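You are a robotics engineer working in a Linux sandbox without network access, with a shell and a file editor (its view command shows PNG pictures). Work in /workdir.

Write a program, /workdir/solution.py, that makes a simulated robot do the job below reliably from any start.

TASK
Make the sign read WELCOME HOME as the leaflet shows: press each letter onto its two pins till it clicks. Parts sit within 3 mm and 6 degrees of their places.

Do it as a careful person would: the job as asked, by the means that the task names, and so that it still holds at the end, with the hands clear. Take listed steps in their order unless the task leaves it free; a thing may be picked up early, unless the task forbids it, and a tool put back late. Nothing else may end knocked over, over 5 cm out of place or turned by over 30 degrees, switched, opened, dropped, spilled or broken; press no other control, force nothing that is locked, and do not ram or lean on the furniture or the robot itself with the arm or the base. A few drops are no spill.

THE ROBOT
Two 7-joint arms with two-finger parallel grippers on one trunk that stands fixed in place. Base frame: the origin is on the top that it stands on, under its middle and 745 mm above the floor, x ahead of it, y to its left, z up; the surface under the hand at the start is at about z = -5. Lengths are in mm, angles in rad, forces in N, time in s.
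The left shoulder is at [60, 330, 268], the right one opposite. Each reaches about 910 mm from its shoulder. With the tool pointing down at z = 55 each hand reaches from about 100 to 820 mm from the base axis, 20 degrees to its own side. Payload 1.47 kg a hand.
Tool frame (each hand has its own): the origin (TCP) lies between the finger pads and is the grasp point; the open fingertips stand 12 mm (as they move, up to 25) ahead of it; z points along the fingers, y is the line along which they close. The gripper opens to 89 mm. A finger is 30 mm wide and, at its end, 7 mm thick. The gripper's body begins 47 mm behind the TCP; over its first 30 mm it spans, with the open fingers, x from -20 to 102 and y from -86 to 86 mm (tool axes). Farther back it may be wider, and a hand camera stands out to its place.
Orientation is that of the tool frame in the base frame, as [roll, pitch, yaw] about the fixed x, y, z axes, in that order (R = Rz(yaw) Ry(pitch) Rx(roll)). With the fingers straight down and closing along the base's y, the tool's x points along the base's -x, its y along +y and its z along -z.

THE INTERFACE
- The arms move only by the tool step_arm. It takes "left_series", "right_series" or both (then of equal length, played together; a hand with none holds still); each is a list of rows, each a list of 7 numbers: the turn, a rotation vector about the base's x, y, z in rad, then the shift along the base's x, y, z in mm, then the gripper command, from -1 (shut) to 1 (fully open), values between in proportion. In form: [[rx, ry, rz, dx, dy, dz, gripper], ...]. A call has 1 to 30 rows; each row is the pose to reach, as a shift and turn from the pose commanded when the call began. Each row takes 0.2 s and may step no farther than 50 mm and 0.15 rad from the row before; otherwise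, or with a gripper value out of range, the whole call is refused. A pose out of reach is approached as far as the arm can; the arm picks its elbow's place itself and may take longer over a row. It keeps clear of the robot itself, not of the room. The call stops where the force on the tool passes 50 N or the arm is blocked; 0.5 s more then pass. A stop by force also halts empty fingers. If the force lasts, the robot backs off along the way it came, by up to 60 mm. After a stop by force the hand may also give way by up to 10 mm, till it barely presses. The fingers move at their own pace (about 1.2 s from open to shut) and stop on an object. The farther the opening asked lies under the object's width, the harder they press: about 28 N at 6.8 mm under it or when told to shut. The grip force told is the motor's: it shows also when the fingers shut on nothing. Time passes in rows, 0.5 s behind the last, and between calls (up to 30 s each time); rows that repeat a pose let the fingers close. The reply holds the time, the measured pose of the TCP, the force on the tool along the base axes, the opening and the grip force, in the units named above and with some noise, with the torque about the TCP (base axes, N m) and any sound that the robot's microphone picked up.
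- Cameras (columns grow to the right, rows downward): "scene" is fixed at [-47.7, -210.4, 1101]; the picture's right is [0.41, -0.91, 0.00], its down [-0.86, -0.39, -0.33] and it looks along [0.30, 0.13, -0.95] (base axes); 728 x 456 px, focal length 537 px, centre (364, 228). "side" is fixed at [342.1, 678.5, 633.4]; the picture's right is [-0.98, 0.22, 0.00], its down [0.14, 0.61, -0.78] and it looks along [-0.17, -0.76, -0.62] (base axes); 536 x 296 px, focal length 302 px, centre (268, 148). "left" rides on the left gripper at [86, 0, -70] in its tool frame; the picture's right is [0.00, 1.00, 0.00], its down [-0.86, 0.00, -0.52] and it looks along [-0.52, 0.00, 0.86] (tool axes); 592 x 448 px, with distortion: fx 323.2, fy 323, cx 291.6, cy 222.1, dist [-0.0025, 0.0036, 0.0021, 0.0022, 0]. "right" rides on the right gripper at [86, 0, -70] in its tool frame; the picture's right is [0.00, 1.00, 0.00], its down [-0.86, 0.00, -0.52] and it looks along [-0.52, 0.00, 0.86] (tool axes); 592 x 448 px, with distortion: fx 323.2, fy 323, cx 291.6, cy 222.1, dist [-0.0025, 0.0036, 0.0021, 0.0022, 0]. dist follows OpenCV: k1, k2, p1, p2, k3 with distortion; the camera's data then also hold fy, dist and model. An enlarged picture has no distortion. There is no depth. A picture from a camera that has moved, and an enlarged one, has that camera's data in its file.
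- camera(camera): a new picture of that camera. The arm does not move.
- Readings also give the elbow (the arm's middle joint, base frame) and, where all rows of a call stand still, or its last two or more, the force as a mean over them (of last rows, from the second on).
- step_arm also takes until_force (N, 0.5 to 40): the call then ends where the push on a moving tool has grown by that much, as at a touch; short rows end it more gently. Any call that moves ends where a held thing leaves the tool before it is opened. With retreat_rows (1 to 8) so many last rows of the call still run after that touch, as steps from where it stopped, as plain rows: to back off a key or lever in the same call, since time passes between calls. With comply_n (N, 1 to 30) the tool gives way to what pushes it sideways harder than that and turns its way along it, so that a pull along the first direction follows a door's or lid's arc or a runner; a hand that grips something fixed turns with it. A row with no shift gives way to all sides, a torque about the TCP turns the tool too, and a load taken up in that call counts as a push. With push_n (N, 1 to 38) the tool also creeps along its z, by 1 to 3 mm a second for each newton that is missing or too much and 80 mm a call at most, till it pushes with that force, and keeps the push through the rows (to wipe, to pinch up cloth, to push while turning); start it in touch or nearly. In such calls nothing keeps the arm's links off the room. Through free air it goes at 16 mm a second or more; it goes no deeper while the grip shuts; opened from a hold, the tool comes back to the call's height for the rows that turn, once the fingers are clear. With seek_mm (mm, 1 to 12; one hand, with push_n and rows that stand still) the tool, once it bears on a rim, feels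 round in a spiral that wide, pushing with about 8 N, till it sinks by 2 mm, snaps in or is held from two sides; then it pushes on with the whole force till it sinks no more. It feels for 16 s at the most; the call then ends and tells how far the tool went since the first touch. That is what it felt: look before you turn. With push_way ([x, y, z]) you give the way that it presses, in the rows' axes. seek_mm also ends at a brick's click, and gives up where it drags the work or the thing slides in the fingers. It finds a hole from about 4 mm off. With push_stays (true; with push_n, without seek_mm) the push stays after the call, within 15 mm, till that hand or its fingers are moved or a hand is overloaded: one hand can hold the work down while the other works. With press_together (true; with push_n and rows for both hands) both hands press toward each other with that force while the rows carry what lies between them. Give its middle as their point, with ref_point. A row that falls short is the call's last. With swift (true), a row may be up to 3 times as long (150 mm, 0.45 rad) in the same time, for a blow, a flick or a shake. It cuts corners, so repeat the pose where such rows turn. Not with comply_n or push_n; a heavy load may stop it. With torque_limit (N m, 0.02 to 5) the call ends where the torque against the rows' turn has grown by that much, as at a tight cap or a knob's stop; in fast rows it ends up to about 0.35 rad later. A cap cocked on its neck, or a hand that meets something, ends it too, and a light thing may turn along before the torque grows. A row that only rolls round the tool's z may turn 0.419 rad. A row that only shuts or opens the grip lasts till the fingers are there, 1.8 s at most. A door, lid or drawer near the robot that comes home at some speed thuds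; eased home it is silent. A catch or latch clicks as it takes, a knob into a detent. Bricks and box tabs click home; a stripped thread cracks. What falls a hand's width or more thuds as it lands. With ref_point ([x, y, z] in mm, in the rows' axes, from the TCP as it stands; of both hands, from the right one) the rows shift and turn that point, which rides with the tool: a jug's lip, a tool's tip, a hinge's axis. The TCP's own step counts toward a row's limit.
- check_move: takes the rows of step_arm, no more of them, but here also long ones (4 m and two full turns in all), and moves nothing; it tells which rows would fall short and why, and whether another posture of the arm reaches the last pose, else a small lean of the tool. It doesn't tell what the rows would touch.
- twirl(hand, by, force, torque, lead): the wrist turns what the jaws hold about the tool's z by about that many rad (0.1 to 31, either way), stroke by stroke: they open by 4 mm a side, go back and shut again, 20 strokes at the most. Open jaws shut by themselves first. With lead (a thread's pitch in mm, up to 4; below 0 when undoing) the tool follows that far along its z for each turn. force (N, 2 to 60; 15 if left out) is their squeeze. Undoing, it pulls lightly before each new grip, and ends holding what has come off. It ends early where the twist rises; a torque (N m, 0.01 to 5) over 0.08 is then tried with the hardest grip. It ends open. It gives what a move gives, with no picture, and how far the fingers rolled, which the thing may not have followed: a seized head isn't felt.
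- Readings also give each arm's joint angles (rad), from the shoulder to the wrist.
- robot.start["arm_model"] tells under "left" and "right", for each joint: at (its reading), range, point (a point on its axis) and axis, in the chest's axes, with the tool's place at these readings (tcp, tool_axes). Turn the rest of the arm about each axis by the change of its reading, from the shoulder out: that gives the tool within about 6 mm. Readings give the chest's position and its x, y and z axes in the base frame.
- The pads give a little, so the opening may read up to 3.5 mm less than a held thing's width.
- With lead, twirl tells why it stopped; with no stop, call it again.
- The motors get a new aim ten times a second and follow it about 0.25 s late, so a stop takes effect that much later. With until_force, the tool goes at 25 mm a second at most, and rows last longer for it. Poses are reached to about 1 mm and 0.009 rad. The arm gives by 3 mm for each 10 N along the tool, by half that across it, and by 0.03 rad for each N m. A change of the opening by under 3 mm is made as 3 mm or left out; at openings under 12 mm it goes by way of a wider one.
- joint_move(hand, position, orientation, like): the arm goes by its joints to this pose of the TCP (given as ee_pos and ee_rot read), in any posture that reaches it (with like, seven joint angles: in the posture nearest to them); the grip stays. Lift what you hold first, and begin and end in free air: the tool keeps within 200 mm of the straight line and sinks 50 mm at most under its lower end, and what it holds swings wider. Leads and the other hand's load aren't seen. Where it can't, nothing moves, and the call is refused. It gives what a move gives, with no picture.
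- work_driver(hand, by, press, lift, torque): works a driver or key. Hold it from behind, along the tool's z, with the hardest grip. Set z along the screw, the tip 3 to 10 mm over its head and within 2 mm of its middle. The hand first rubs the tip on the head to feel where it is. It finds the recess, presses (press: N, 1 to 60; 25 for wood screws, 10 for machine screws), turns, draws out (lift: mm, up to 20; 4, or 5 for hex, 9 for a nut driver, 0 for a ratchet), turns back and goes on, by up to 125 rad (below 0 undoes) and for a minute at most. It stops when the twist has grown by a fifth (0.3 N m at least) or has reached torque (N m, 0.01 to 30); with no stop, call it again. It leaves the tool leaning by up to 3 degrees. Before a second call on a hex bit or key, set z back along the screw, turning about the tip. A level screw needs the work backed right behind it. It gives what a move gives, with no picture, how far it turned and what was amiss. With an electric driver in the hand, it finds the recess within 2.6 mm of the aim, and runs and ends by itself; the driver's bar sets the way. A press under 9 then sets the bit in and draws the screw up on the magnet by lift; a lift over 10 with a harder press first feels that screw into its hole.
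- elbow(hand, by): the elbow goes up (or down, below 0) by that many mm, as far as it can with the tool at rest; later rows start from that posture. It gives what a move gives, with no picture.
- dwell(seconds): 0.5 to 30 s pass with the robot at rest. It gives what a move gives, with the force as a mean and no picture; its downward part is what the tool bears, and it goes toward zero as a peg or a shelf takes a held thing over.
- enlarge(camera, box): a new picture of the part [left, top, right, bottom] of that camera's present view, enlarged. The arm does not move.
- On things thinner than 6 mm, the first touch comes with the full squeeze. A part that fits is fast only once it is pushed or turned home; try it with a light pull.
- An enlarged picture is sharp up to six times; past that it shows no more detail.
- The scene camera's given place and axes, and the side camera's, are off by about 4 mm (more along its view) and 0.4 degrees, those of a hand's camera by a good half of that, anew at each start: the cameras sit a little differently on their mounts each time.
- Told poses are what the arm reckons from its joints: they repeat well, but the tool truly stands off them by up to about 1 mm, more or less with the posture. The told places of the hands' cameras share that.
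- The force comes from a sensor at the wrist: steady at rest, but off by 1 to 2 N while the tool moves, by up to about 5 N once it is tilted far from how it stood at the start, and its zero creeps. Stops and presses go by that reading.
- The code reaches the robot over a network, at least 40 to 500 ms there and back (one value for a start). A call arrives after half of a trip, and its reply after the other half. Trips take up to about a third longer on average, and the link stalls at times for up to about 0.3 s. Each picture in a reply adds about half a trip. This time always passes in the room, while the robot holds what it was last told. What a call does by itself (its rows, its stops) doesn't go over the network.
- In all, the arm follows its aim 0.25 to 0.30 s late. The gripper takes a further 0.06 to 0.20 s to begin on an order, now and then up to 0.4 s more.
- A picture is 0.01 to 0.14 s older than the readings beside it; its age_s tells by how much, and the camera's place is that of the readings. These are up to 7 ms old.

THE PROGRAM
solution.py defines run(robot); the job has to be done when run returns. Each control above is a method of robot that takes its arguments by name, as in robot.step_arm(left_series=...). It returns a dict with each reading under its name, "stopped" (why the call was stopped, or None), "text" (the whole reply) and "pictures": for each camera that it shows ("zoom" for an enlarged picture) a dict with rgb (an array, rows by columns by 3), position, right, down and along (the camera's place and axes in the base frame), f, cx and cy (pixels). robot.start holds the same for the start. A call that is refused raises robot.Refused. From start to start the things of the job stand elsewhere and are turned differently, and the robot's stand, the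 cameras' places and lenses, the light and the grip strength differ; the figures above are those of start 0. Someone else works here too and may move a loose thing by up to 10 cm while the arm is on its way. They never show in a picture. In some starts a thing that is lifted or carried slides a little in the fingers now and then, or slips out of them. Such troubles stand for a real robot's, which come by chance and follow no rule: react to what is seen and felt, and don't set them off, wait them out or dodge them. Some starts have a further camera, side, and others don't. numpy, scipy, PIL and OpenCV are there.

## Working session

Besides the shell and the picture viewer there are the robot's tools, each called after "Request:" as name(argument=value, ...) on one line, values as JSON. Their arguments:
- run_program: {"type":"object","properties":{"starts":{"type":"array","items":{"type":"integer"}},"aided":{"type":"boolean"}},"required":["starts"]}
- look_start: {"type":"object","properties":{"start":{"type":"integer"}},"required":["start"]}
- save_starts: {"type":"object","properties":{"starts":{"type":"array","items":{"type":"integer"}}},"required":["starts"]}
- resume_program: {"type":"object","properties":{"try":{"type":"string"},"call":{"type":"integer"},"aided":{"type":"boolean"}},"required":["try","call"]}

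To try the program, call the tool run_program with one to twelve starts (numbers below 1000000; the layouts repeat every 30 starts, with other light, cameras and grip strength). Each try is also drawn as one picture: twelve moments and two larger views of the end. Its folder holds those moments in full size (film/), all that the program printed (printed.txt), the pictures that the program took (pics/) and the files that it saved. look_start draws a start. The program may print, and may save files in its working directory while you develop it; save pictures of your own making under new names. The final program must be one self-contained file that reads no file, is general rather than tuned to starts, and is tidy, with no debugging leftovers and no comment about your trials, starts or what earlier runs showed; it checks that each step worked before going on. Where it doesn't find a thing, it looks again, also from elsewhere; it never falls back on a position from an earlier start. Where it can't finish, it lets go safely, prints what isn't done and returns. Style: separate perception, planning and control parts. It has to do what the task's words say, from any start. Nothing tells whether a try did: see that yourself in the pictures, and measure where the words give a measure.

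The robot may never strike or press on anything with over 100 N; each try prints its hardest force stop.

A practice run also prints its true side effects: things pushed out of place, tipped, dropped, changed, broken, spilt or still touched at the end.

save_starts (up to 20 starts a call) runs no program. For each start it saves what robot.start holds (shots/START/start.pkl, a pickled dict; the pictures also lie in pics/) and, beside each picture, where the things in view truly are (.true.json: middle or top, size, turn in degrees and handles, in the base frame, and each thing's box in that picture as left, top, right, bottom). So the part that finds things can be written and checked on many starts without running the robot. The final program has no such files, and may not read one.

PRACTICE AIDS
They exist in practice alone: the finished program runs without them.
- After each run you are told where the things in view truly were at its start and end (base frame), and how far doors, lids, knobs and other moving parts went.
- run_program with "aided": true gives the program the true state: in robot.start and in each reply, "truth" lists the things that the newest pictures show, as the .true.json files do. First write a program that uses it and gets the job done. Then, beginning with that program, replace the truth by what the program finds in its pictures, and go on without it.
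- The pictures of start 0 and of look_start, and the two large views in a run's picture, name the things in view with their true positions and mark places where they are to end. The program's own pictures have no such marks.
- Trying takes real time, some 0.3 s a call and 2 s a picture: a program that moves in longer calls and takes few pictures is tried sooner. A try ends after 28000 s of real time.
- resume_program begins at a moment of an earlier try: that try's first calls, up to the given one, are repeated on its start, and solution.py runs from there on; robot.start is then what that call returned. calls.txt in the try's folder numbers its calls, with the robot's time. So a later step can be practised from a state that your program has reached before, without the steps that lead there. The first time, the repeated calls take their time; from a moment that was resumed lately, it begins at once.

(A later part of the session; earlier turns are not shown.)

```bash
cd /workdir && cat src/00_head.py src/10_models.py src/11_arm.py
```

```text
"""Makes the sign read WELCOME HOME by pressing each letter onto its two pins.

Parts of this file:
  geometry    poses and convex solids
  models      the letters, the board, the leaflet, the table and the arms
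  perception  finds those things in pictures
  planning    postures, grips and collision-free routes
  control     the arms' moves, picking and pressing
  task        the leaflet's steps, with their checks and recoveries

Lengths are in mm, angles in rad, forces in N. Poses are 4 x 4 matrices in the base frame.
"""
import collections
import contextlib
import functools
import itertools
from dataclasses import dataclass, replace

import cv2
import numpy as np
from scipy import ndimage, optimize, spatial
from scipy.spatial.transform import Rotation

HANDS = ("left", "right")
OTHER = {"left": "right", "right": "left"}


class Trouble(Exception):
    """A step did not work out."""


class Refusal(Trouble):
    """The robot did not take a move."""


class Impasse(Trouble):
    """Trying the step again would not help."""


def cheapest_first(options):
    """The things of pairs (cost, thing), in order."""
    return [thing for _, thing in sorted(options, key=lambda option: option[0])]


# ======================================================================================
# Geometry
# ======================================================================================

def rot_z(angle):
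    angle = np.asarray(angle, float)
    c, s, o = np.cos(angle), np.sin(angle), np.zeros_like(angle)
    return np.stack([c, -s, o, s, c, o, o, o, o + 1], -1).reshape(angle.shape + (3, 3))


def rot_y(angle):
    angle = np.asarray(angle, float)
    c, s, o = np.cos(angle), np.sin(angle), np.zeros_like(angle)
    return np.stack([c, o, s, o, o + 1, o, -s, o, c], -1).reshape(angle.shape + (3, 3))


def make_pose(axes, place):
    pose = np.eye(4)
    pose[:3, :3], pose[:3, 3] = axes, place
    return pose


def shift(x=0.0, y=0.0, z=0.0, yaw=0.0):
    return make_pose(rot_z(yaw), (x, y, z))


def turn(rotation_vector):
    return make_pose(Rotation.from_rotvec(rotation_vector).as_matrix(), 0.0)


def inverse(pose):
    return make_pose(pose[:3, :3].T, -pose[:3, :3].T @ pose[:3, 3])


def apply(pose, points):
    return np.asarray(points, float) @ pose[:3, :3].T + pose[:3, 3]


def at_height(points, z=0.0):
    points = np.asarray(points, float)
    return np.concatenate([points, np.full(points.shape[:-1] + (1,), z)], -1)


def yaw_of(pose):
    return float(np.arctan2(pose[1, 0], pose[0, 0]))


def tilt_of(pose):
    """Angle between the pose's z axis and the vertical, whichever way up it is."""
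    return float(np.arccos(min(1.0, abs(pose[2, 2]))))


def turn_between(start, end):
    return Rotation.from_matrix(end[:3, :3] @ start[:3, :3].T).as_rotvec()


def angle_between(a, b):
    return float(np.linalg.norm(turn_between(a, b)))


def apart(a, b):
    """Level distance between two poses."""
    return float(np.linalg.norm(a[:2, 3] - b[:2, 3]))


def grid(*axes):
    """All combinations of the given values, one to a row."""
    return np.stack(np.meshgrid(*axes, indexing="ij"), -1).reshape(-1, len(axes)).astype(float)


def circle(radius, count=16):
    angles = np.arange(count) * 2 * np.pi / count
    return radius * np.c_[np.cos(angles), np.sin(angles)]


def rectangle(half_x, half_y):
    return np.array([(-1, -1), (1, -1), (1, 1), (-1, 1)]) * np.array([half_x, half_y], float)


def edge_samples(polygon, spacing):
    """Points along a polygon, and the normals that point to the right of its course."""
    points, normals = [], []
    for a, b in zip(polygon, np.roll(polygon, -1, 0)):
        length = np.linalg.norm(b - a)
        count = int(round(length / spacing))
        points += [a + (b - a) * (i + 1) / (count + 1) for i in range(count)]
        normals += [np.array([b[1] - a[1], a[0] - b[0]]) / length for _ in range(count)]
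    return np.array(points), np.array(normals)


def solid(pose, faces):
    """A convex solid as rows (normal, offset), from such rows in the pose's own frame."""
    faces = np.array(faces, float)
    normals = faces[:, :3] @ pose[:3, :3].T
    return np.c_[normals, faces[:, 3] + normals @ pose[:3, 3]]


def box(pose, half_size):
    return solid(pose, np.c_[np.r_[np.eye(3), -np.eye(3)], np.tile(half_size, 2)])


def distance_to(body, points):
    beyond = points @ body[:, :3].T - body[:, 3]
    return np.sqrt((np.maximum(beyond, 0) ** 2).sum(-1)) + np.minimum(beyond.max(-1), 0)


# ======================================================================================
# Models
# ======================================================================================

LETTER_THICKNESS = 16.0
LETTER_HEIGHT = 49.4
HOLE_RADIUS = 2.5

FACE_UP, ON_EDGE, FACE_DOWN = 1, 0, -1
MIDDLE = shift(z=-LETTER_THICKNESS / 2)
FLIPS = [MIDDLE @ turn(axis) @ inverse(MIDDLE) for axis in ((np.pi, 0, 0), (0, np.pi, 0))]
FLAT = shift(z=LETTER_THICKNESS)


def lie_of(pose):
    return int(pose[2, 2] / 0.62)


def middle_of(pose):
    return (pose @ MIDDLE)[:3, 3]


@dataclass(frozen=True)
class Grip:
    """Where the pads meet a letter, in the letter's frame. With no yaw, they close on its head and foot."""
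    x: float
    y: float
    yaw: float
    width: float
    cost: float = 0.0
    in_notch: bool = False
    firm: bool = True


BY_THE_FACES = Grip(0, 0, 0, LETTER_THICKNESS, firm=False)


def corner_grips(outline):
    """Grips across a letter's two diagonals, for drawing it out of a tight spot."""
    grips = []
    for diagonal in ((1, 1.05), (-1, 1.05)):
        low, high = outline[np.argsort(outline @ diagonal)[[0, -1]]]
        grips.append(Grip(*(low + high) / 2, -np.arctan2(*(high - low)), np.linalg.norm(high - low), 3.0, firm=False))
    return grips


class Shape:
    """A letter. Its frame lies in the middle of its face, with x along the text."""

    def __init__(self, name, outline, holes, grips, counter=None):
        self.name = name
        self.outline = np.array(outline, float)
        self.counter = None if counter is None else np.array(counter, float)
        self.holes = np.array(holes, float)
        self.grips = grips + corner_grips(self.outline)
        self.half = np.abs(self.outline).max(0)
        rings = [self.outline] if counter is None else [self.outline, self.counter]
        self.face = cv2.fillPoly(np.zeros((320, 320), np.uint8), [np.int32(4 * ring + 160.5) for ring in rings], 1)
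        self.corners = np.r_[at_height(self.outline), at_height(self.outline, -LETTER_THICKNESS)]
        self.look_alikes = [change for change in (shift(), shift(yaw=np.pi), *FLIPS)
                            if spatial.distance.cdist(self.holes @ change[:2, :2], self.holes).min(1).max() < 0.1]
        self.fits = [change for change in self.look_alikes if lie_of(change) == FACE_UP]
        self.reversible = len(self.fits) < len(self.look_alikes)

    @functools.cache
    def rims(self, spacing, holes=True):
        """Points on the edges of the face, with normals that point off the wood."""
        parts = [edge_samples(self.outline, spacing)]
        if self.counter is not None:
            parts.append(edge_samples(self.counter[::-1], spacing))
        if holes:
            ring = circle(1.0, int(20 / spacing))
            parts += [(hole + HOLE_RADIUS * ring, -ring) for hole in self.holes]
        return tuple(at_height(np.concatenate(part)) for part in zip(*parts))

    def covers(self, points):
        cells = np.clip(4 * points[..., :2] + 160.5, 0, 319).astype(int)
        return self.face[cells[..., 1], cells[..., 0]] > 0

    def edges_from(self, eye, spacing):
        """Points on all edges that show from a place, with their tangents and a direction off the wood."""
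        rim, normals = self.rims(spacing)
        posts = np.concatenate([at_height(self.outline, -depth) for depth in np.arange(2, LETTER_THICKNESS - 1, 2 * spacing)])
        points = np.r_[rim, rim - (0, 0, LETTER_THICKNESS), posts]
        tangents = np.r_[np.tile(np.cross((0, 0, 1), normals), (2, 1)), np.tile((0, 0, 1), (len(posts), 1))]
        rays = (eye - points) / np.linalg.norm(eye - points, axis=1, keepdims=True)
        trails = points + np.geomspace(0.8, 60, 22)[:, None, None] * rays
        shown = ~(self.covers(trails) & (trails[..., 2] < 0) & (trails[..., 2] > -LETTER_THICKNESS)).any(0)
        return points[shown], tangents[shown], points[shown] - MIDDLE[:3, 3]

    def stands(self):
        """The poses in which it stands on a side, its weight over the origin and its back toward y."""
        weight = (np.argwhere(self.face.T).mean(0) - 160) / 4
        hull, stands = spatial.ConvexHull(self.outline - weight), []
        for (a, b), (x, y, offset) in zip(hull.points[hull.simplices], hull.equations):
            if a @ (b - a) < 0 < b @ (b - a):
                upright = shift(z=-offset) @ turn((np.pi / 2, 0, 0)) @ shift(yaw=-np.pi / 2 - np.arctan2(y, x))
                stands.append(upright @ shift(*-weight, LETTER_THICKNESS / 2))
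        return stands

    def spheres(self, pose):
        radius = LETTER_THICKNESS / 2
        centres = at_height(grid(*[np.linspace(-1, 1, 4)] * 2) * (self.half - 0.8 * radius), -radius)
        return at_height(apply(pose, centres), radius)

    def nearest_fit(self, pose, other):
        """Of the poses in which the letter looks as it does in `pose`, the one most like `other`."""
        return min((pose @ change for change in self.look_alikes), key=lambda fit: angle_between(fit, other))

    def body(self, pose):
        return box(pose @ shift(z=-LETTER_THICKNESS / 2), (*self.half, LETTER_THICKNESS / 2))


def mirrored(points, sign):
    """An outline that goes on as its own mirror image."""
    return list(points) + [(x * sign[0], y * sign[1]) for x, y in points[::-1]]


def letter_shapes():
    top, tall, across = LETTER_HEIGHT / 2, LETTER_HEIGHT, np.pi / 2
    sideways, downward = (-1, 1), (1, -1)
    outer = [(21.7, 10.8), (17.6, 20.6), (7.8, top)]
    inner = [(10.55, 10.0), (9.4, 12.8), (6.6, 14.0)]
    shapes = [
        Shape("W", mirrored([(0, -5.0), (7.5, -top), (19.3, -top), (28.65, top), (17.9, top),
                             (12.35, -7.0), (4.85, 13.75)], sideways),
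              [(-21.25, 13.85), (21.25, 13.85)],
              [Grip(0, -5.5, 0, 38.5, in_notch=True), Grip(-18.6, 0, 0, tall, 1.0),
               Grip(18.6, 0, 0, tall, 1.0), Grip(0, 16, across, 57.3, 2.0)]),
        Shape("E", mirrored([(12.75, 4.9), (-6.4, 4.9), (-6.4, 14.25), (17.7, 14.25), (17.7, top),
                             (-17.7, top)], downward),
              [(-12.0, -18.25), (-12.0, 18.25)],
              [Grip(-6, 0, 0, tall), Grip(0, 14, across, 35.4, 0.8), Grip(0, -14, across, 35.4, 0.8)]),
        Shape("L", [(-16.7, -top), (16.7, -top), (16.7, -13.75), (-5.4, -13.75), (-5.4, top),
                    (-16.7, top)],
              [(-11.0, 17.8), (10.0, -19.2)],
              [Grip(-5, 0, 0, tall), Grip(0, -14, across, 33.4, 0.8)]),
        Shape("C", mirrored(mirrored(inner, sideways)[::-1] + [(10.55, 7.0), (21.7, 7.0)]
                            + mirrored(outer, sideways), downward),
              [(-16.0, 0.0), (0.0, 19.3)],
              [Grip(-2, 0, 0, tall), Grip(0, 0, across, 43.4, 0.8)]),
        Shape("O", mirrored(mirrored(outer, sideways), downward),
              [(-16.0, 0.0), (16.0, 0.0)],
              [Grip(0, 0, 0, tall), Grip(0, 0, across, 43.4, 0.8)],
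              counter=mirrored(mirrored(inner, sideways), downward)),
        Shape("M", mirrored([(0, -14.6), (13.35, 4.95), (13.35, -top), (top, -top), (top, top),
                             (13.45, top), (0, 3.85)], sideways),
              [(-19.0, -16.85), (19.0, -16.85)],
              [Grip(0, -8, across, tall), Grip(-15, 0, 0, tall, 1.0), Grip(15, 0, 0, tall, 1.0)]),
        Shape("H", mirrored(mirrored([(19.7, top), (8.55, top), (8.55, 5.4)], sideways), downward),
              [(-14.0, 15.85), (14.0, -15.85)],
              [Grip(0, 0, 0, tall), Grip(0, 0, across, 39.4, 0.8)]),
    ]
    return {shape.name: shape for shape in shapes}


SHAPES = letter_shapes()

# The board's frame lies in the middle of its teal face, with x along the text.
BOARD_HALF = (220.0, 92.0)
BOARD_THICKNESS = 16.0
BORDER_WIDTH, BORDER_HEIGHT = 8.0, 3.0
PIN_HEIGHT = 10.0
PIN_HULL = np.concatenate([at_height(circle(r), z) for r, z in ((2.2, 0), (2.2, 7.2), (1.45, PIN_HEIGHT))])
ROW_OFFSET, LETTER_GAP = 41.5, 12.95


@dataclass(eq=False)
class Slot:
    """A letter's place on the board."""
    name: str
    shape: Shape
    pose: np.ndarray
    pins: np.ndarray


def board_slots():
    slots = []
    for word, y in (("WELCOME", ROW_OFFSET), ("HOME", -ROW_OFFSET)):
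        shapes = [SHAPES[name] for name in word]
        x = -sum(shape.half[0] for shape in shapes) - LETTER_GAP * (len(word) - 1) / 2
        for number, shape in enumerate(shapes, 1):
            x += shape.half[0]
            slots.append(Slot(f"{shape.name} (letter {number} of {word})", shape, shift(x, y, LETTER_THICKNESS),
                              at_height(shape.holes + (x, y))))
            x += shape.half[0] + LETTER_GAP
    return slots


SLOTS = board_slots()
BOARD_CORNERS = at_height(rectangle(*BOARD_HALF))

# The leaflet leans back over its foot; its frame lies in the foot's middle, with y to the back.
LEAFLET_HALF = (210.0, 98.0)
LEAFLET_LEAN, LEAFLET_LENGTH = np.radians(60), 305.0
SHEET = shift(y=-LEAFLET_HALF[1]) @ turn((LEAFLET_LEAN, 0, 0)) @ shift(y=LEAFLET_LENGTH / 2)
LEAFLET_CORNERS = np.r_[apply(SHEET, at_height(rectangle(LEAFLET_HALF[0], LEAFLET_LENGTH / 2))),
                        at_height(rectangle(*LEAFLET_HALF))[2:]]

# The table's frame lies in the middle of its top, with x to the right and y to the back.
TABLE_HALF = (625.0, 400.0)
WALL_GAPS = {(1, 0): 10.0, (0, 1): 10.0, (-1, 0): 350.0, (0, -1): 400.0}
TABLE_LEVEL = -5.0

FULL_OPENING = 88.9


def finger_reach(opening):
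    """How far the fingertips stand ahead of the TCP; they swing on links 55 mm long."""
    return 25.3 - 55.0 + np.sqrt(55.0 ** 2 - (opening / 2 - 9.0) ** 2)


# The right arm with all joints at zero, from its shoulder. The left arm is its mirror image.
SHOULDER = np.array([60.0, -330.0, 268.0])
JOINT_POINTS = np.array([(0, 0, 0), (0, 0, 0), (0, 0, 293), (52.5, 0, 293), (-25, 0, 635.5),
                         (-25, 0, 635.5), (-101, 0, 732.5)], float)
TOOL_AT_ZERO = make_pose(np.diag([-1.0, -1.0, 1.0]), (-101, 0, 882.3))
JOINT_RANGE = np.array([(-3.054, 3.054), (-2.024, 2.059), (-3.054, 3.054), (-0.052, 3.159),
                        (-3.054, 3.054), (-1.5, 3.106), (-3.054, 3.054)])
MIRROR = {"left": np.array([1.0, -1.0, 1.0]), "right": np.ones(3)}
FINGERS_DOWN = np.diag([1.0, -1.0, -1.0, 1.0])
CAMERA_MOUNT = shift(86, 0, -70) @ turn((0, -0.545, 0)) @ shift(yaw=np.pi / 2)
CAMERA_FIELD = (0.88, 0.66)
PLATE_HALF = (76.0, 76.0, 10.0)

# Capsules (end, end, radius) that wrap the arm's foot and its first six links.
LINK_CAPSULES = [
    [((0, 0, -250), (0, 0, -120), 48), ((-70, -10, -236), (-70, 10, -236), 20)],
    [((0, 0, -95), (0, 0, -25), 48), ((0, -8, 0), (0, 35, 0), 49)],
    [((0, 72, 0), (0, 72, 108), 48), ((0, 36, 108), (0, 36, 108), 47), ((0, 0, 105), (0, 0, 185), 44)],
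    [((0, 0, 215), (20, 0, 270), 44), ((52, 24, 293), (52, -30, 293), 45)],
    [((52, -70, 293), (-25, -66, 378), 44), ((-25, -33, 378), (-25, -33, 378), 43),
     ((-25, 0, 378), (-25, 0, 460), 43)],
    [((-25, -5, 485), (-25, -5, 485), 42), ((-25, -35, 515), (-25, -60, 555), 33),
     ((-25, -60, 585), (-25, -58, 635), 38)],
    [((-25, -25, 635), (-25, 20, 635), 41), ((-63, 0, 640), (-63, 0, 640), 42),
     ((-101, 0, 630), (-101, 0, 700), 41)],
]
MAST_CAPSULES = [((0, 0, 0), (0, 0, 60), 49), ((-76, 0, 102), (40, 0, 102), 33),
                 ((-10, 0, 135), (-25, 0, 195), 27), ((-30, 0, 215), (-150, 0, 690), 22),
                 ((-140, -45, 800), (-140, 45, 800), 75)]


def beads(capsules, spacing=0.7):
    """Spheres, as rows (centre, radius), that fill the capsules."""
    rows = []
    for a, b, radius in capsules:
        count = 1 + int(np.ceil(np.linalg.norm(np.subtract(b, a)) / (spacing * radius)))
        rows += [(*centre, radius) for centre in np.linspace(a, b, count)]
    return np.array(rows, float)


LINK_SPHERES = [beads(capsules) for capsules in LINK_CAPSULES]
LINK_STARTS = np.cumsum([0] + [len(spheres) for spheres in LINK_SPHERES])
MAST_SPHERES = beads(MAST_CAPSULES, 0.9)

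# The robot keeps a hand out of this space round its own arm's foot, and round the other arm's.
OWN_FOOT = beads([((0, 0, -255), (0, 0, -255), 75), ((0, 0, -215), (0, 0, -185), 84), ((0, 0, -150), (0, 0, -150), 80),
                  ((0, 0, -110), (0, 0, -60), 73)]) + (*SHOULDER, 0)
OTHER_FOOT = beads([((0, 0, -220), (0, 0, 0), 150)]) + (*SHOULDER * MIRROR["left"], 0)


def hand_spheres(opening):
    """Spheres that wrap the gripper and its camera, in the tool's frame."""
    tip, pad = finger_reach(opening), opening / 2
    half = [(x, pad + 3.6, tip - back, 3.9) for x in (-12, -6, 0, 6, 12) for back in (3.9, 12)]
    half += [(x, pad + 10.5, tip - back, 3.9) for x in (-4.5, 4.5) for back in (12.6, 18)]
    half += [(x, pad + 6, tip - back, 8) for x in (-8, 8) for back in (24, 35)]
    half += [(0, pad + 13, tip - 50, 18), (0, pad + 25, tip - 72, 18), (0, 28, -70, 24), (0, 18, -102, 36),
             (0, 40, -165, 14), (-44, 8, -122, 17), (-44, 8, -100, 17)]
    middle = [(0, 0, -70, 24), (0, 0, -135, 39), (0, 0, -160, 39),
              (92, 0, -83, 22), (66, 0, -100, 13), (48, 0, -112, 13)]
    return np.concatenate([half, np.array(half) * (1, -1, 1, 1), middle])


def link_frames(joints):
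    """Axes and shifts that carry each part of the right arm from zero to the given postures."""
    axes = np.broadcast_to(np.eye(3), (len(joints), 3, 3))
    frames = [(axes, np.broadcast_to(SHOULDER, (len(joints), 3)))]
    for k, point in enumerate(JOINT_POINTS):
        axes, place = frames[-1]
        turned = axes @ (rot_y if k % 2 else rot_z)(joints[:, k])
        frames.append((turned, place + (axes - turned) @ point))
    return frames


def mirror_pose(hand, pose):
    sign = np.r_[MIRROR[hand], 1.0]
    return pose * sign * sign[:, None]


def tool_poses(hand, joints):
    axes, place = link_frames(joints)[-1]
    poses = np.tile(np.eye(4), (len(joints), 1, 1))
    poses[:, :3, :3], poses[:, :3, 3] = axes, place
    return mirror_pose(hand, poses @ TOOL_AT_ZERO)


def arm_spheres(hand, joints, tool_spheres):
    """Centres (posture by sphere) and radii of the spheres of an arm and of what rides on its tool."""
    riding = np.c_[apply(TOOL_AT_ZERO, tool_spheres[:, :3] * MIRROR[hand]), tool_spheres[:, 3]]
    parts = LINK_SPHERES + [riding]
    centres = [part[:, :3] @ axes.transpose(0, 2, 1) + place[:, None]
               for part, (axes, place) in zip(parts, link_frames(joints))]
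    return np.concatenate(centres, 1) * MIRROR[hand], np.concatenate(parts)[:, 3]


def standing_spheres(hand, joints, opening=FULL_OPENING):
    centres, radii = arm_spheres(hand, np.array([joints]), hand_spheres(opening))
    return np.c_[centres[0], radii]


def robot_spheres(reading):
    """Spheres that wrap the whole robot as it stands in a reading."""
    return np.concatenate([MAST_SPHERES] + [
        standing_spheres(hand, reading[hand + "_joint angles"], reading[hand + "_grip_width"]) for hand in HANDS])
```

```bash
cd /workdir && cat src/20_view.py src/23_letters.py
```

```text
# ======================================================================================
# Perception
# ======================================================================================

BALL = np.concatenate([at_height(circle(np.cos(a), 12), np.sin(a)) for a in np.linspace(-1.3, 1.3, 7)])
WARMTH, COOLNESS, PALENESS = (1, 0, -1), (-1, 0, 1), (-1, 0, 2)
OPPONENTS = np.float32([(5, 5, 5), (15, 0, -15)]).T


class View:
    """A picture with its camera. The camera's frame has x to the right and z along the view."""

    def __init__(self, picture, spheres=(), correction=None):
        self.rgb = np.asarray(picture["rgb"], np.float32)
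        axes = np.column_stack([picture["right"], picture["down"], picture["along"]])
        self.pose = make_pose(Rotation.from_matrix(axes).as_matrix(), picture["position"])
        if correction is not None:
            self.pose = self.pose @ correction
        self.eye = self.pose[:3, 3]
        self.focal = float(picture["f"])
        self.centre = np.array([picture["cx"], picture["cy"]], float) - 0.5
        self.size = np.array(self.rgb.shape[1::-1])
        if "dist" in picture:
            lens, plain = (np.array([[self.focal, 0, self.centre[0]], [0, fy, self.centre[1]], [0, 0, 1]])
                           for fy in (picture["fy"], self.focal))
            self.rgb = cv2.undistort(self.rgb, lens, np.array(picture["dist"], float), None, plain)
        self.light = cv2.GaussianBlur(self.rgb, (0, 0), 0.7).min(2)
        self.colour = np.sqrt(cv2.GaussianBlur(self.rgb, (0, 0), 0.7)) @ OPPONENTS
        self.masked = np.zeros(self.rgb.shape[:2], np.uint8)
        for sphere in spheres:
            if (sphere[:3] - self.eye) @ self.pose[:3, 2] > sphere[3] + 15:
                self.mask(sphere[:3] + BALL * (sphere[3] + 0.006 * np.linalg.norm(sphere[:3] - self.eye)))
        self.hidden, self.sheet = self.masked.copy(), np.eye(4)

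    def mask(self, corners):
        """Marks the part of the picture that a convex body fills."""
        depths = (corners - self.eye) @ self.pose[:3, 2] - 12.0
        ahead = depths > 0
        cuts = [a + (b - a) * near / (near - far) for b, far in zip(corners[~ahead], depths[~ahead])
                for a, near in zip(corners[ahead], depths[ahead])]
        if ahead.any():
            outline = self.project(np.vstack([corners[ahead], *cuts])).round().astype(np.int32)
            cv2.fillConvexPoly(self.masked, cv2.convexHull(outline), 1)

    def mask_leaflet(self, leaflet, growth):
        self.mask(apply(leaflet, LEAFLET_CORNERS * growth))
        self.sheet = leaflet @ SHEET

    def shows(self, points):
        """Which points are in the picture, and behind neither the robot nor the leaflet."""
        pixels, to_sheet = self.project(points), inverse(self.sheet)
        in_front = (apply(to_sheet, points)[..., 2] > -4) & (apply(to_sheet, self.eye)[2] > 0)
        return self.holds(pixels) & (np.where(in_front, sample(self.hidden, pixels), sample(self.masked, pixels)) == 0)

    def tone(self, weights):
        """A weighted sum of the channels' logarithms; NaN where the picture is masked."""
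        tone = np.log(cv2.GaussianBlur(self.rgb, (0, 0), 0.8) + 6) @ np.float32(weights)
        return np.where(self.masked > 0, np.nan, tone)

    def pale(self):
        """Marks what is whiter than the table's wood."""
        tones = np.log(cv2.GaussianBlur(self.rgb, (0, 0), 1.0) + 2)
        warmth = tones @ np.float32(WARMTH)
        wood = (warmth > 0.25) & (tones[..., 0] > 3.8) | (warmth == warmth.max())
        return np.uint8((warmth < np.median(warmth[wood]) - 0.18) & (warmth > -0.2) & (self.hidden == 0)
                        & (tones[..., 2] > np.median(tones[wood, 2]) - 0.2))

    def grain(self, blur):
        """The direction across the edges as complex numbers of twice the angle; of size 1 where an edge is clear."""
        down, right = np.gradient(self.colour, axis=(0, 1))
        grain = ndimage.gaussian_filter(((right + 1j * down) ** 2).sum(2), 0.7)
        return ndimage.gaussian_filter(grain / (np.abs(grain) + 6.0) * (self.hidden == 0), blur)

    def project(self, points):
        local = (np.asarray(points, float) - self.eye) @ self.pose[:3, :3]
        pixels = self.centre + self.focal * local[..., :2] / np.maximum(local[..., 2:], 1.0)
        return np.where(local[..., 2:] > 1.0, np.clip(pixels, -2e4, 2e4), -2e4)

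    def scale(self, point):
        """Pixels to the millimetre at a point."""
        return self.focal / max(1.0, (point - self.eye) @ self.pose[:3, 2])

    def on_plane(self, pixels, z):
        rays = at_height((np.asarray(pixels, float) - self.centre) / self.focal, 1.0) @ self.pose[:3, :3].T
        return self.eye + rays * (z - self.eye[2]) / np.minimum(rays[..., 2:], -1e-3)

    def holds(self, pixels, border=2.0):
        return ((pixels >= border) & (pixels <= self.size - 1 - border)).all(-1)


def sample(image, pixels):
    return ndimage.map_coordinates(image, [pixels[..., 1], pixels[..., 0]], order=1, mode="nearest")


def find_edges(image, pixels, normals, reach):
    """Offset and steepness of the edge near each pixel, along its normal.

    In a grey picture an edge is a fall in brightness, in a coloured one any change.
    """
    steps = np.arange(-np.ceil(reach) - 1, np.ceil(reach) + 1.1, 0.5)
    lines = pixels[:, None] + steps[None, :, None] * normals[:, None]
    profiles = np.array([sample(channel, lines) for channel in np.atleast_3d(image).transpose(2, 0, 1)])
    falls = ndimage.gaussian_filter1d(profiles, 1.2, order=1, mode="nearest") * -2
    fall = falls[0] if len(falls) == 1 else np.linalg.norm(falls, axis=0)
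    peaks = (fall[:, 1:-1] >= fall[:, :-2]) & (fall[:, 1:-1] > fall[:, 2:])
    merit = peaks * fall[:, 1:-1] * np.exp(-(steps[1:-1] / reach) ** 2)
    rows, best = np.arange(len(pixels)), merit.argmax(1) + 1
    before, at, after = (fall[rows, best + k] for k in (-1, 0, 1))
    fraction = np.clip(0.5 * (after - before) / np.maximum(2 * at - before - after, 1e-6), -1, 1)
    return steps[best] + 0.5 * fraction, np.where(merit.max(1) > 0, at, 0.0)


def edge_matches(view, grain, points, tangents):
    """For each set of points on a body's edges, how well the picture's edges run along them."""
    pixels = view.project(points)
    along = (view.project(points + 0.1 * tangents) - pixels) @ (1, 1j)
    columns, rows = np.moveaxis(np.clip(pixels + 0.5, 0, view.size - 1).astype(int), -1, 0)
    return -(grain[rows, columns] * np.exp(-2j * np.angle(along))).real.mean(-1)


def moved(pose, change):
    """A pose turned about its own origin and shifted, both in base axes."""
    return make_pose(Rotation.from_rotvec(change[3:6]).as_matrix() @ pose[:3, :3], pose[:3, 3] + change[:3])


def fit_edges(view, image, pose, edges, spread, reaches):
    """Fits a body's pose to edges in a picture.

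    edges(pose) gives the points, tangents and outward directions of the edges that show from
    there. spread is how far each of the pose's six figures is expected to be off. Returns the
    pose and the share of the edges that the picture bears out.
    """
    start, change, support = pose, np.zeros(7), 0.0
    stiffness = np.diag(1.0 / np.r_[spread, 0.3] ** 2)
    for reach in reaches:
        points, tangents, outward = edges(pose)
        pixels = view.project(apply(pose, points))
        along = view.project(apply(pose, points + 0.1 * tangents)) - pixels
        normals = along[:, ::-1] * (1, -1) / np.maximum(np.linalg.norm(along, axis=1, keepdims=True), 1e-9)
        away = view.project(apply(pose, points + 0.1 * outward)) - pixels
        normals *= np.sign((normals * away).sum(1, keepdims=True))
        offsets, steepness = find_edges(image, pixels, normals, reach)
        shown = view.shows(apply(pose, points))
        steepness *= shown
        clear = np.clip(steepness / max(4.0, 0.5 * np.percentile(steepness, 75)), 0, 1)
        slopes = np.ones((len(points), 7))
        for k, step in enumerate(np.eye(6) * 1e-3):
            slopes[:, k] = ((view.project(apply(moved(pose, step), points)) - pixels) * normals).sum(1) * 1e3
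        step = np.zeros(7)
        for width in (1.0, 0.5, 0.25, 0.25):
            miss = offsets - change[6] - slopes @ step
            weights = clear ** 2 / (1 + (miss / (width * reach)) ** 2) ** 2 / (0.3 * reach) ** 2
            step = np.linalg.solve(slopes.T * weights @ slopes + stiffness,
                                   slopes.T * weights @ (offsets - change[6]) - stiffness @ change)
        change += step
        pose = moved(start, change)
        tolerance = 0.6 + 0.15 * view.scale(pose[:3, 3])
        support = np.sum((np.abs(miss) < tolerance) & (clear > 0.25)) / (0.6 * shown.sum() + 0.4 * len(shown))
    return pose, support


def fit_letter(view, shape, pose, spread, fingers=()):
    """Refines a letter's pose that is right to about 3 mm; between fingers, to about 1 mm.

    There its face is no brighter than its sides or what lies behind it, so any change of colour counts
    as an edge, and on the near side the lower edges are taken.
    """
    points, normals = shape.rims(1.0)
    on_hole = np.linalg.norm(points[:, None, :2] - shape.holes, axis=2).min(1) < HOLE_RADIUS + 0.1

    def edges(now):
        eye = apply(inverse(now), view.eye)
        near, far = sorted((0.0, -LETTER_THICKNESS), key=lambda z: abs(eye[2] - z))
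        height = abs(eye[2] - near) + 0.1
        facing = np.where(on_hole, 0.0, ((eye - points) * normals).sum(1) / height)
        rim, usable = points + (0, 0, near), (facing < 0.02) | (facing > 0.15)
        if fingers:
            rim[facing > 0.15, 2] = far
            rays = rim + np.linspace(0, 1, 7)[:, None, None] * (eye - rim) * LETTER_THICKNESS / height
            usable &= (facing < 0.02) | ~shape.covers(rays[1:]).any(0)
            for finger in fingers:
                usable &= distance_to(finger, apply(now, rays)).min(0) > 1.2
        return rim[usable], np.cross((0, 0, 1), normals[usable]), normals[usable]

    scale = view.scale(pose[:3, 3])
    reaches = [max(2.0, scale * mm) for mm in (3, 2.1, 1.2, 0.7, 0.5)[2 * bool(fingers):]]
    return fit_edges(view, view.colour if fingers else view.light, pose, edges, spread, reaches)


CELL, WINDOW = 2.0, 41


def edge_templates(kinds, ray):
    """For each (shape, pose), the inward normals of its outline as seen along a ray, on a coarse level grid."""
    templates = np.zeros((len(kinds), WINDOW, WINDOW, 2), np.float32)
    for template, (shape, pose) in zip(templates, kinds):
        points, normals = shape.rims(1.0, holes=False)
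        flatten = pose[:2, :2] - np.outer(ray[:2], pose[2, :2]) / ray[2]
        cells = np.clip(np.round(points[:, :2] @ flatten.T / CELL).astype(int) + WINDOW // 2, 0, WINDOW - 1)
        inward = -normals[:, :2] @ np.linalg.pinv(flatten)
        np.add.at(template, tuple(cells.T), inward / np.linalg.norm(inward, axis=1, keepdims=True) / len(points))
    return kinds, templates.transpose(0, 3, 1, 2).reshape(len(kinds), -1)


def turns_of(shape):
    return [shift(yaw=yaw) for yaw in np.radians(np.arange(0, 360 / len(shape.fits), 6))]


FLAT_TEMPLATES = edge_templates([(shape, pose) for shape in SHAPES.values() for pose in turns_of(shape)], (0, 0, 1))
TILTS = [turn(vector) for vector in at_height(np.r_[[(0, 0)], circle(0.3, 6), circle(0.55, 10), circle(0.8, 12)])]
LYING_FLAT = (6, 6, 2, 0.01, 0.01, 0.1)


def letter_candidates(view, plane, half, kinds, templates, keep=3, least=0.45):
    """Spots in a level rectangle that look like letters, each with its likeliest shapes and poses."""
    xs, ys = (np.arange(-h - CELL * (WINDOW // 2), h + CELL * (WINDOW // 2), CELL) for h in half)
    points = apply(plane, at_height(grid(xs, ys))).reshape(len(xs), len(ys), 3)
    pixels = view.project(points).astype(np.float32)
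    blur = np.clip(0.6 * view.scale(view.on_plane(view.size / 2, plane[2, 3])), 0.4, 4.0)
    white = np.log(cv2.GaussianBlur(view.rgb, (0, 0), blur).min(2) + 10)
    white = cv2.remap(white, pixels, None, cv2.INTER_LINEAR, borderMode=cv2.BORDER_REPLICATE)
    shown = cv2.remap(1 - view.masked, pixels, None, cv2.INTER_NEAREST)
    strokes = (cv2.morphologyEx(white, cv2.MORPH_TOPHAT, np.ones((17, 17), np.uint8)) > 0.3) * shown
    crowded = cv2.blur(strokes.astype(np.float32), (25, 25)) > 0.22
    slopes = np.array(np.gradient(cv2.GaussianBlur(white, (0, 0), 0.6)))
    slopes *= shown / np.sqrt((slopes ** 2).sum(0) + 0.05 ** 2)
    windows = np.lib.stride_tricks.sliding_window_view(slopes, (2, WINDOW, WINDOW))[0]
    cells = np.argwhere(crowded[WINDOW // 2:-(WINDOW // 2), WINDOW // 2:-(WINDOW // 2)])
    scores = np.zeros((len(cells), len(templates)), np.float32)
    for first in range(0, len(cells), 1000):
        part = cells[first:first + 1000]
        scores[first:first + 1000] = windows[part[:, 0], part[:, 1]].reshape(len(part), -1) @ templates.T
    spots, peaks, candidates = points[tuple((cells + WINDOW // 2).T)], scores.max(1), []
    while peaks.max(initial=0) > least and len(candidates) < 40:
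        near = np.linalg.norm(spots - spots[peaks.argmax()], axis=1) < 14
        peaks[near] = 0
        guesses = []
        for k in np.argsort(-scores[near].max(0))[:14 * keep]:
            shape, pose = kinds[k]
            pose = shift(*spots[near][scores[near, k].argmax()], yaw_of(plane)) @ pose
            if len(guesses) < keep and all(
                    shape is not other or angle_between(shape.nearest_fit(pose, taken), taken) > 0.3
                    for other, taken in guesses):
                guesses.append((shape, pose))
        candidates.append(guesses)
    return candidates


@dataclass(eq=False)
class Letter:
    shape: Shape
    pose: np.ndarray
    support: float = 1.0
    detail: float = 0.0


def find_letters(view, plane, half):
    """The letters whose upper faces lie in a level rectangle."""
    found = []
    for guesses in letter_candidates(view, plane, half, *FLAT_TEMPLATES):
        if any(apart(guesses[0][1], other.pose) < 30 and other.support > 0.9 for other in found):
            continue
        fits = [Letter(shape, *fit_letter(view, shape, pose, LYING_FLAT), view.scale(pose[:3, 3]))
                for shape, pose in guesses]
        found.append(max(fits, key=lambda letter: letter.support))
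    return distinct(letter for letter in found if letter.support > 0.78)


def with_likelier_side(view, letter):
    """A letter that lies flat, turned over if its holes show that it lies face down."""
    poses = [letter.pose @ flip for flip in FLIPS]
    back = max((fit_letter(view, letter.shape, pose, LYING_FLAT) for pose in poses), key=lambda fit: fit[1])
    return Letter(letter.shape, *back, letter.detail) if back[1] > letter.support + 0.025 and not letter.shape.reversible else letter


def fit_freely(view, shape, pose):
    """A letter near a pose, at whatever height and tilt."""
    scale = view.scale(pose[:3, 3])
    for _ in range(2):
        if lie_of(pose) == ON_EDGE:
            pose, support = fit_edges(view, view.colour, pose, lambda now: shape.edges_from(apply(inverse(now), view.eye), 1.0),
                                      (3, 3, 1, 0.02, 0.02, 0.08), [max(2.0, scale * mm) for mm in (2, 1.2, 0.7)])
        else:
            pose, support = fit_letter(view, shape, pose, (12, 12, 12, 0.15, 0.15, 0.15))
    return Letter(shape, pose, support * stands_out(view, shape, pose), scale)


def stands_out(view, shape, pose):
    """Whether a picture is pale on the top of a letter in this pose, and mostly not so round it."""
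    rim, normals = shape.rims(2.0, holes=False)
    top = rim - 3 * normals - (0, 0, LETTER_THICKNESS * (pose[2, 2] < 0))
    if lie_of(pose) == ON_EDGE:
        top = apply(MIDDLE, rim[normals @ pose[2, :3] > 0.4])
        top = top[top @ pose[2, :3] > np.median(top @ pose[2, :3]) - 1]
    outline = view.project(apply(pose, shape.corners))
    points, outward = edge_samples(outline[spatial.ConvexHull(outline, qhull_options="QJ").vertices], 2.0)
    if len(points) < 10 or len(points) > 1000:
        return False
    around = points + 4 * view.scale(pose[:3, 3]) * outward
    on_top = sample(view.pale, view.project(apply(pose, top))) * view.shows(apply(pose, top))
    return on_top.mean() > 0.6 and sample(view.pale & ~view.masked, around).mean() < (0.3 if lie_of(pose) == ON_EDGE else 0.7)


def pale_spots(view, level, known):
    """Where pale things of a letter's size show on a level, other than the bodies with the known corners."""
    scale = np.clip(view.scale(view.on_plane(view.size / 2, level)), 0.5, 3.0)
    mask, sliver = view.pale & ~view.masked, np.ones((2 * round(1.5 * scale) + 1,) * 2, np.uint8)
    for corners in known:
        if view.holds(view.project(corners)).any():
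            cv2.fillConvexPoly(mask, cv2.convexHull(view.project(corners).astype(np.int32)), 0)
    density = cv2.GaussianBlur(np.float32(cv2.morphologyEx(mask, cv2.MORPH_OPEN, sliver)), (0, 0), 12 * scale)
    spots = []
    while density.max() > 0.13 and len(spots) < 60:
        peak = cv2.minMaxLoc(density)[3]
        spots.append(view.on_plane(peak, level))
        cv2.circle(density, peak, int(40 * scale), 0, -1)
    return spots


def find_leaning_letters(view, shape, spot):
    """The letters of one shape that lie or lean near a spot, with either face up."""
    sides = [shift()] if shape.reversible else [shift(), turn((np.pi, 0, 0))]
    kinds = [(shape, tilt @ pose @ side) for tilt in TILTS for pose in turns_of(shape) for side in sides]
    candidates = letter_candidates(view, shift(*spot), (26, 26), *edge_templates(kinds, spot - view.eye), 6, 0.5)
    return [fit_freely(view, shape, pose @ shift(z=LETTER_THICKNESS * (pose[2, 2] < 0)))
            for guesses in candidates[:2] for _, pose in guesses]


def standing_poses(view, shape, spot, level):
    """Poses of a letter that stands on a side, on a level, with its top in line with a spot."""
    for stand, yaw in itertools.product(shape.stands, np.radians(np.arange(0, 180 if shape.reversible else 360, 7.5))):
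        top = view.on_plane(view.project(spot), level + 0.8 * apply(stand, shape.corners)[:, 2].max())
        yield shift(*top[:2], level, yaw) @ stand


def propped_poses(shape, spot, leaflet):
    """Poses of a letter that leans on the leaflet's sheet, if the spot is at its foot."""
    x, y, _ = apply(inverse(leaflet), spot)
    foot = leaflet @ shift(x, -LEAFLET_HALF[1]) @ turn((LEAFLET_LEAN - np.pi / 2, 0, 0)) @ shift(y=-LETTER_THICKNESS / 2)
    near = abs(x) < LEAFLET_HALF[0] and abs(y + LEAFLET_HALF[1]) < 40
    return [foot @ shift(yaw=yaw) @ stand for stand in shape.stands for yaw in (0, np.pi) if near]


def find_standing_letters(view, shape, poses):
    """The likeliest letters that stand about as in one of these poses."""
    grain, guesses = view.grain(0.8 * view.scale(poses[0][:3, 3])), []
    slides = at_height(grid(*[np.arange(-24, 25, 2.0)] * 2))
    for pose in poses:
        points, tangents, _ = shape.edges_from(apply(inverse(pose), view.eye), 3.0)
        scores = edge_matches(view, grain, apply(pose, points) + slides[:, None], tangents @ pose[:3, :3].T)
        guesses.append((-scores.max() * len(points) ** 0.3, shift(*slides[scores.argmax()]) @ pose))
    return [fit_freely(view, shape, pose) for pose in cheapest_first(guesses)[:6]]


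def as_it_stood(pose, earlier):
    """A standing letter's new place and heading, with the side that it was earlier seen to stand on.

    From straight above, its sides and faces cannot be told apart.
    """
    heading = np.angle((complex(*pose[:2, 2]) / complex(*earlier[:2, 2])) ** 2) / 2
    return shift(*middle_of(pose)[:2], 0, heading) @ shift(*-middle_of(earlier)[:2]) @ earlier


def distinct(letters):
    """Of letters seen in one place, the one that the picture bears out best."""
    kept = []
    for letter in sorted(letters, key=lambda letter: -letter.support):
        if all(apart(letter.pose, other.pose) > 30 for other in kept):
            kept.append(letter)
    return kept


def find_held_letter(view, shape, tool, opening, expected):
    """The pose of the letter in the fingers, which may have slid or swung from where it is expected."""
    fingers = [box(tool @ shift(0, side * (opening / 2 + 4), finger_reach(opening) - 25), (15, 4, 25))
               for side in (-1, 1)]
    grain, guesses = view.grain(0.4 * view.scale(expected[:3, 3])), []
    slides = grid(np.arange(-13, 13.1, 0.8), (-0.8, 0, 0.8), np.arange(-5, 11, 0.8)) @ tool[:3, :3].T
    for swing in np.arange(-0.42, 0.43, 0.06):
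        pose = moved(expected, np.r_[0, 0, 0, swing * tool[:3, 1]])
        points, tangents, _ = shape.edges_from(apply(inverse(pose), view.eye), 3.0)
        scores = edge_matches(view, grain, apply(pose, points) + slides[:, None], tangents @ pose[:3, :3].T)
        guesses.append((scores.max() * (0.4 * abs(swing) - 1), shift(*slides[scores.argmax()]) @ pose))
    fits = []
    for pose in [expected] + cheapest_first(guesses)[:3]:
        for _ in range(2):
            pose, support = fit_letter(view, shape, pose, (4, 4, 4, 0.07, 0.07, 0.05), fingers)
        sideways = abs((middle_of(pose) - middle_of(expected)) @ tool[:3, 1])
        fits.append((pose, support * (sideways < 5)))
    return max(fits, key=lambda fit: fit[1] - 0.2 * angle_between(fit[0], expected))
```

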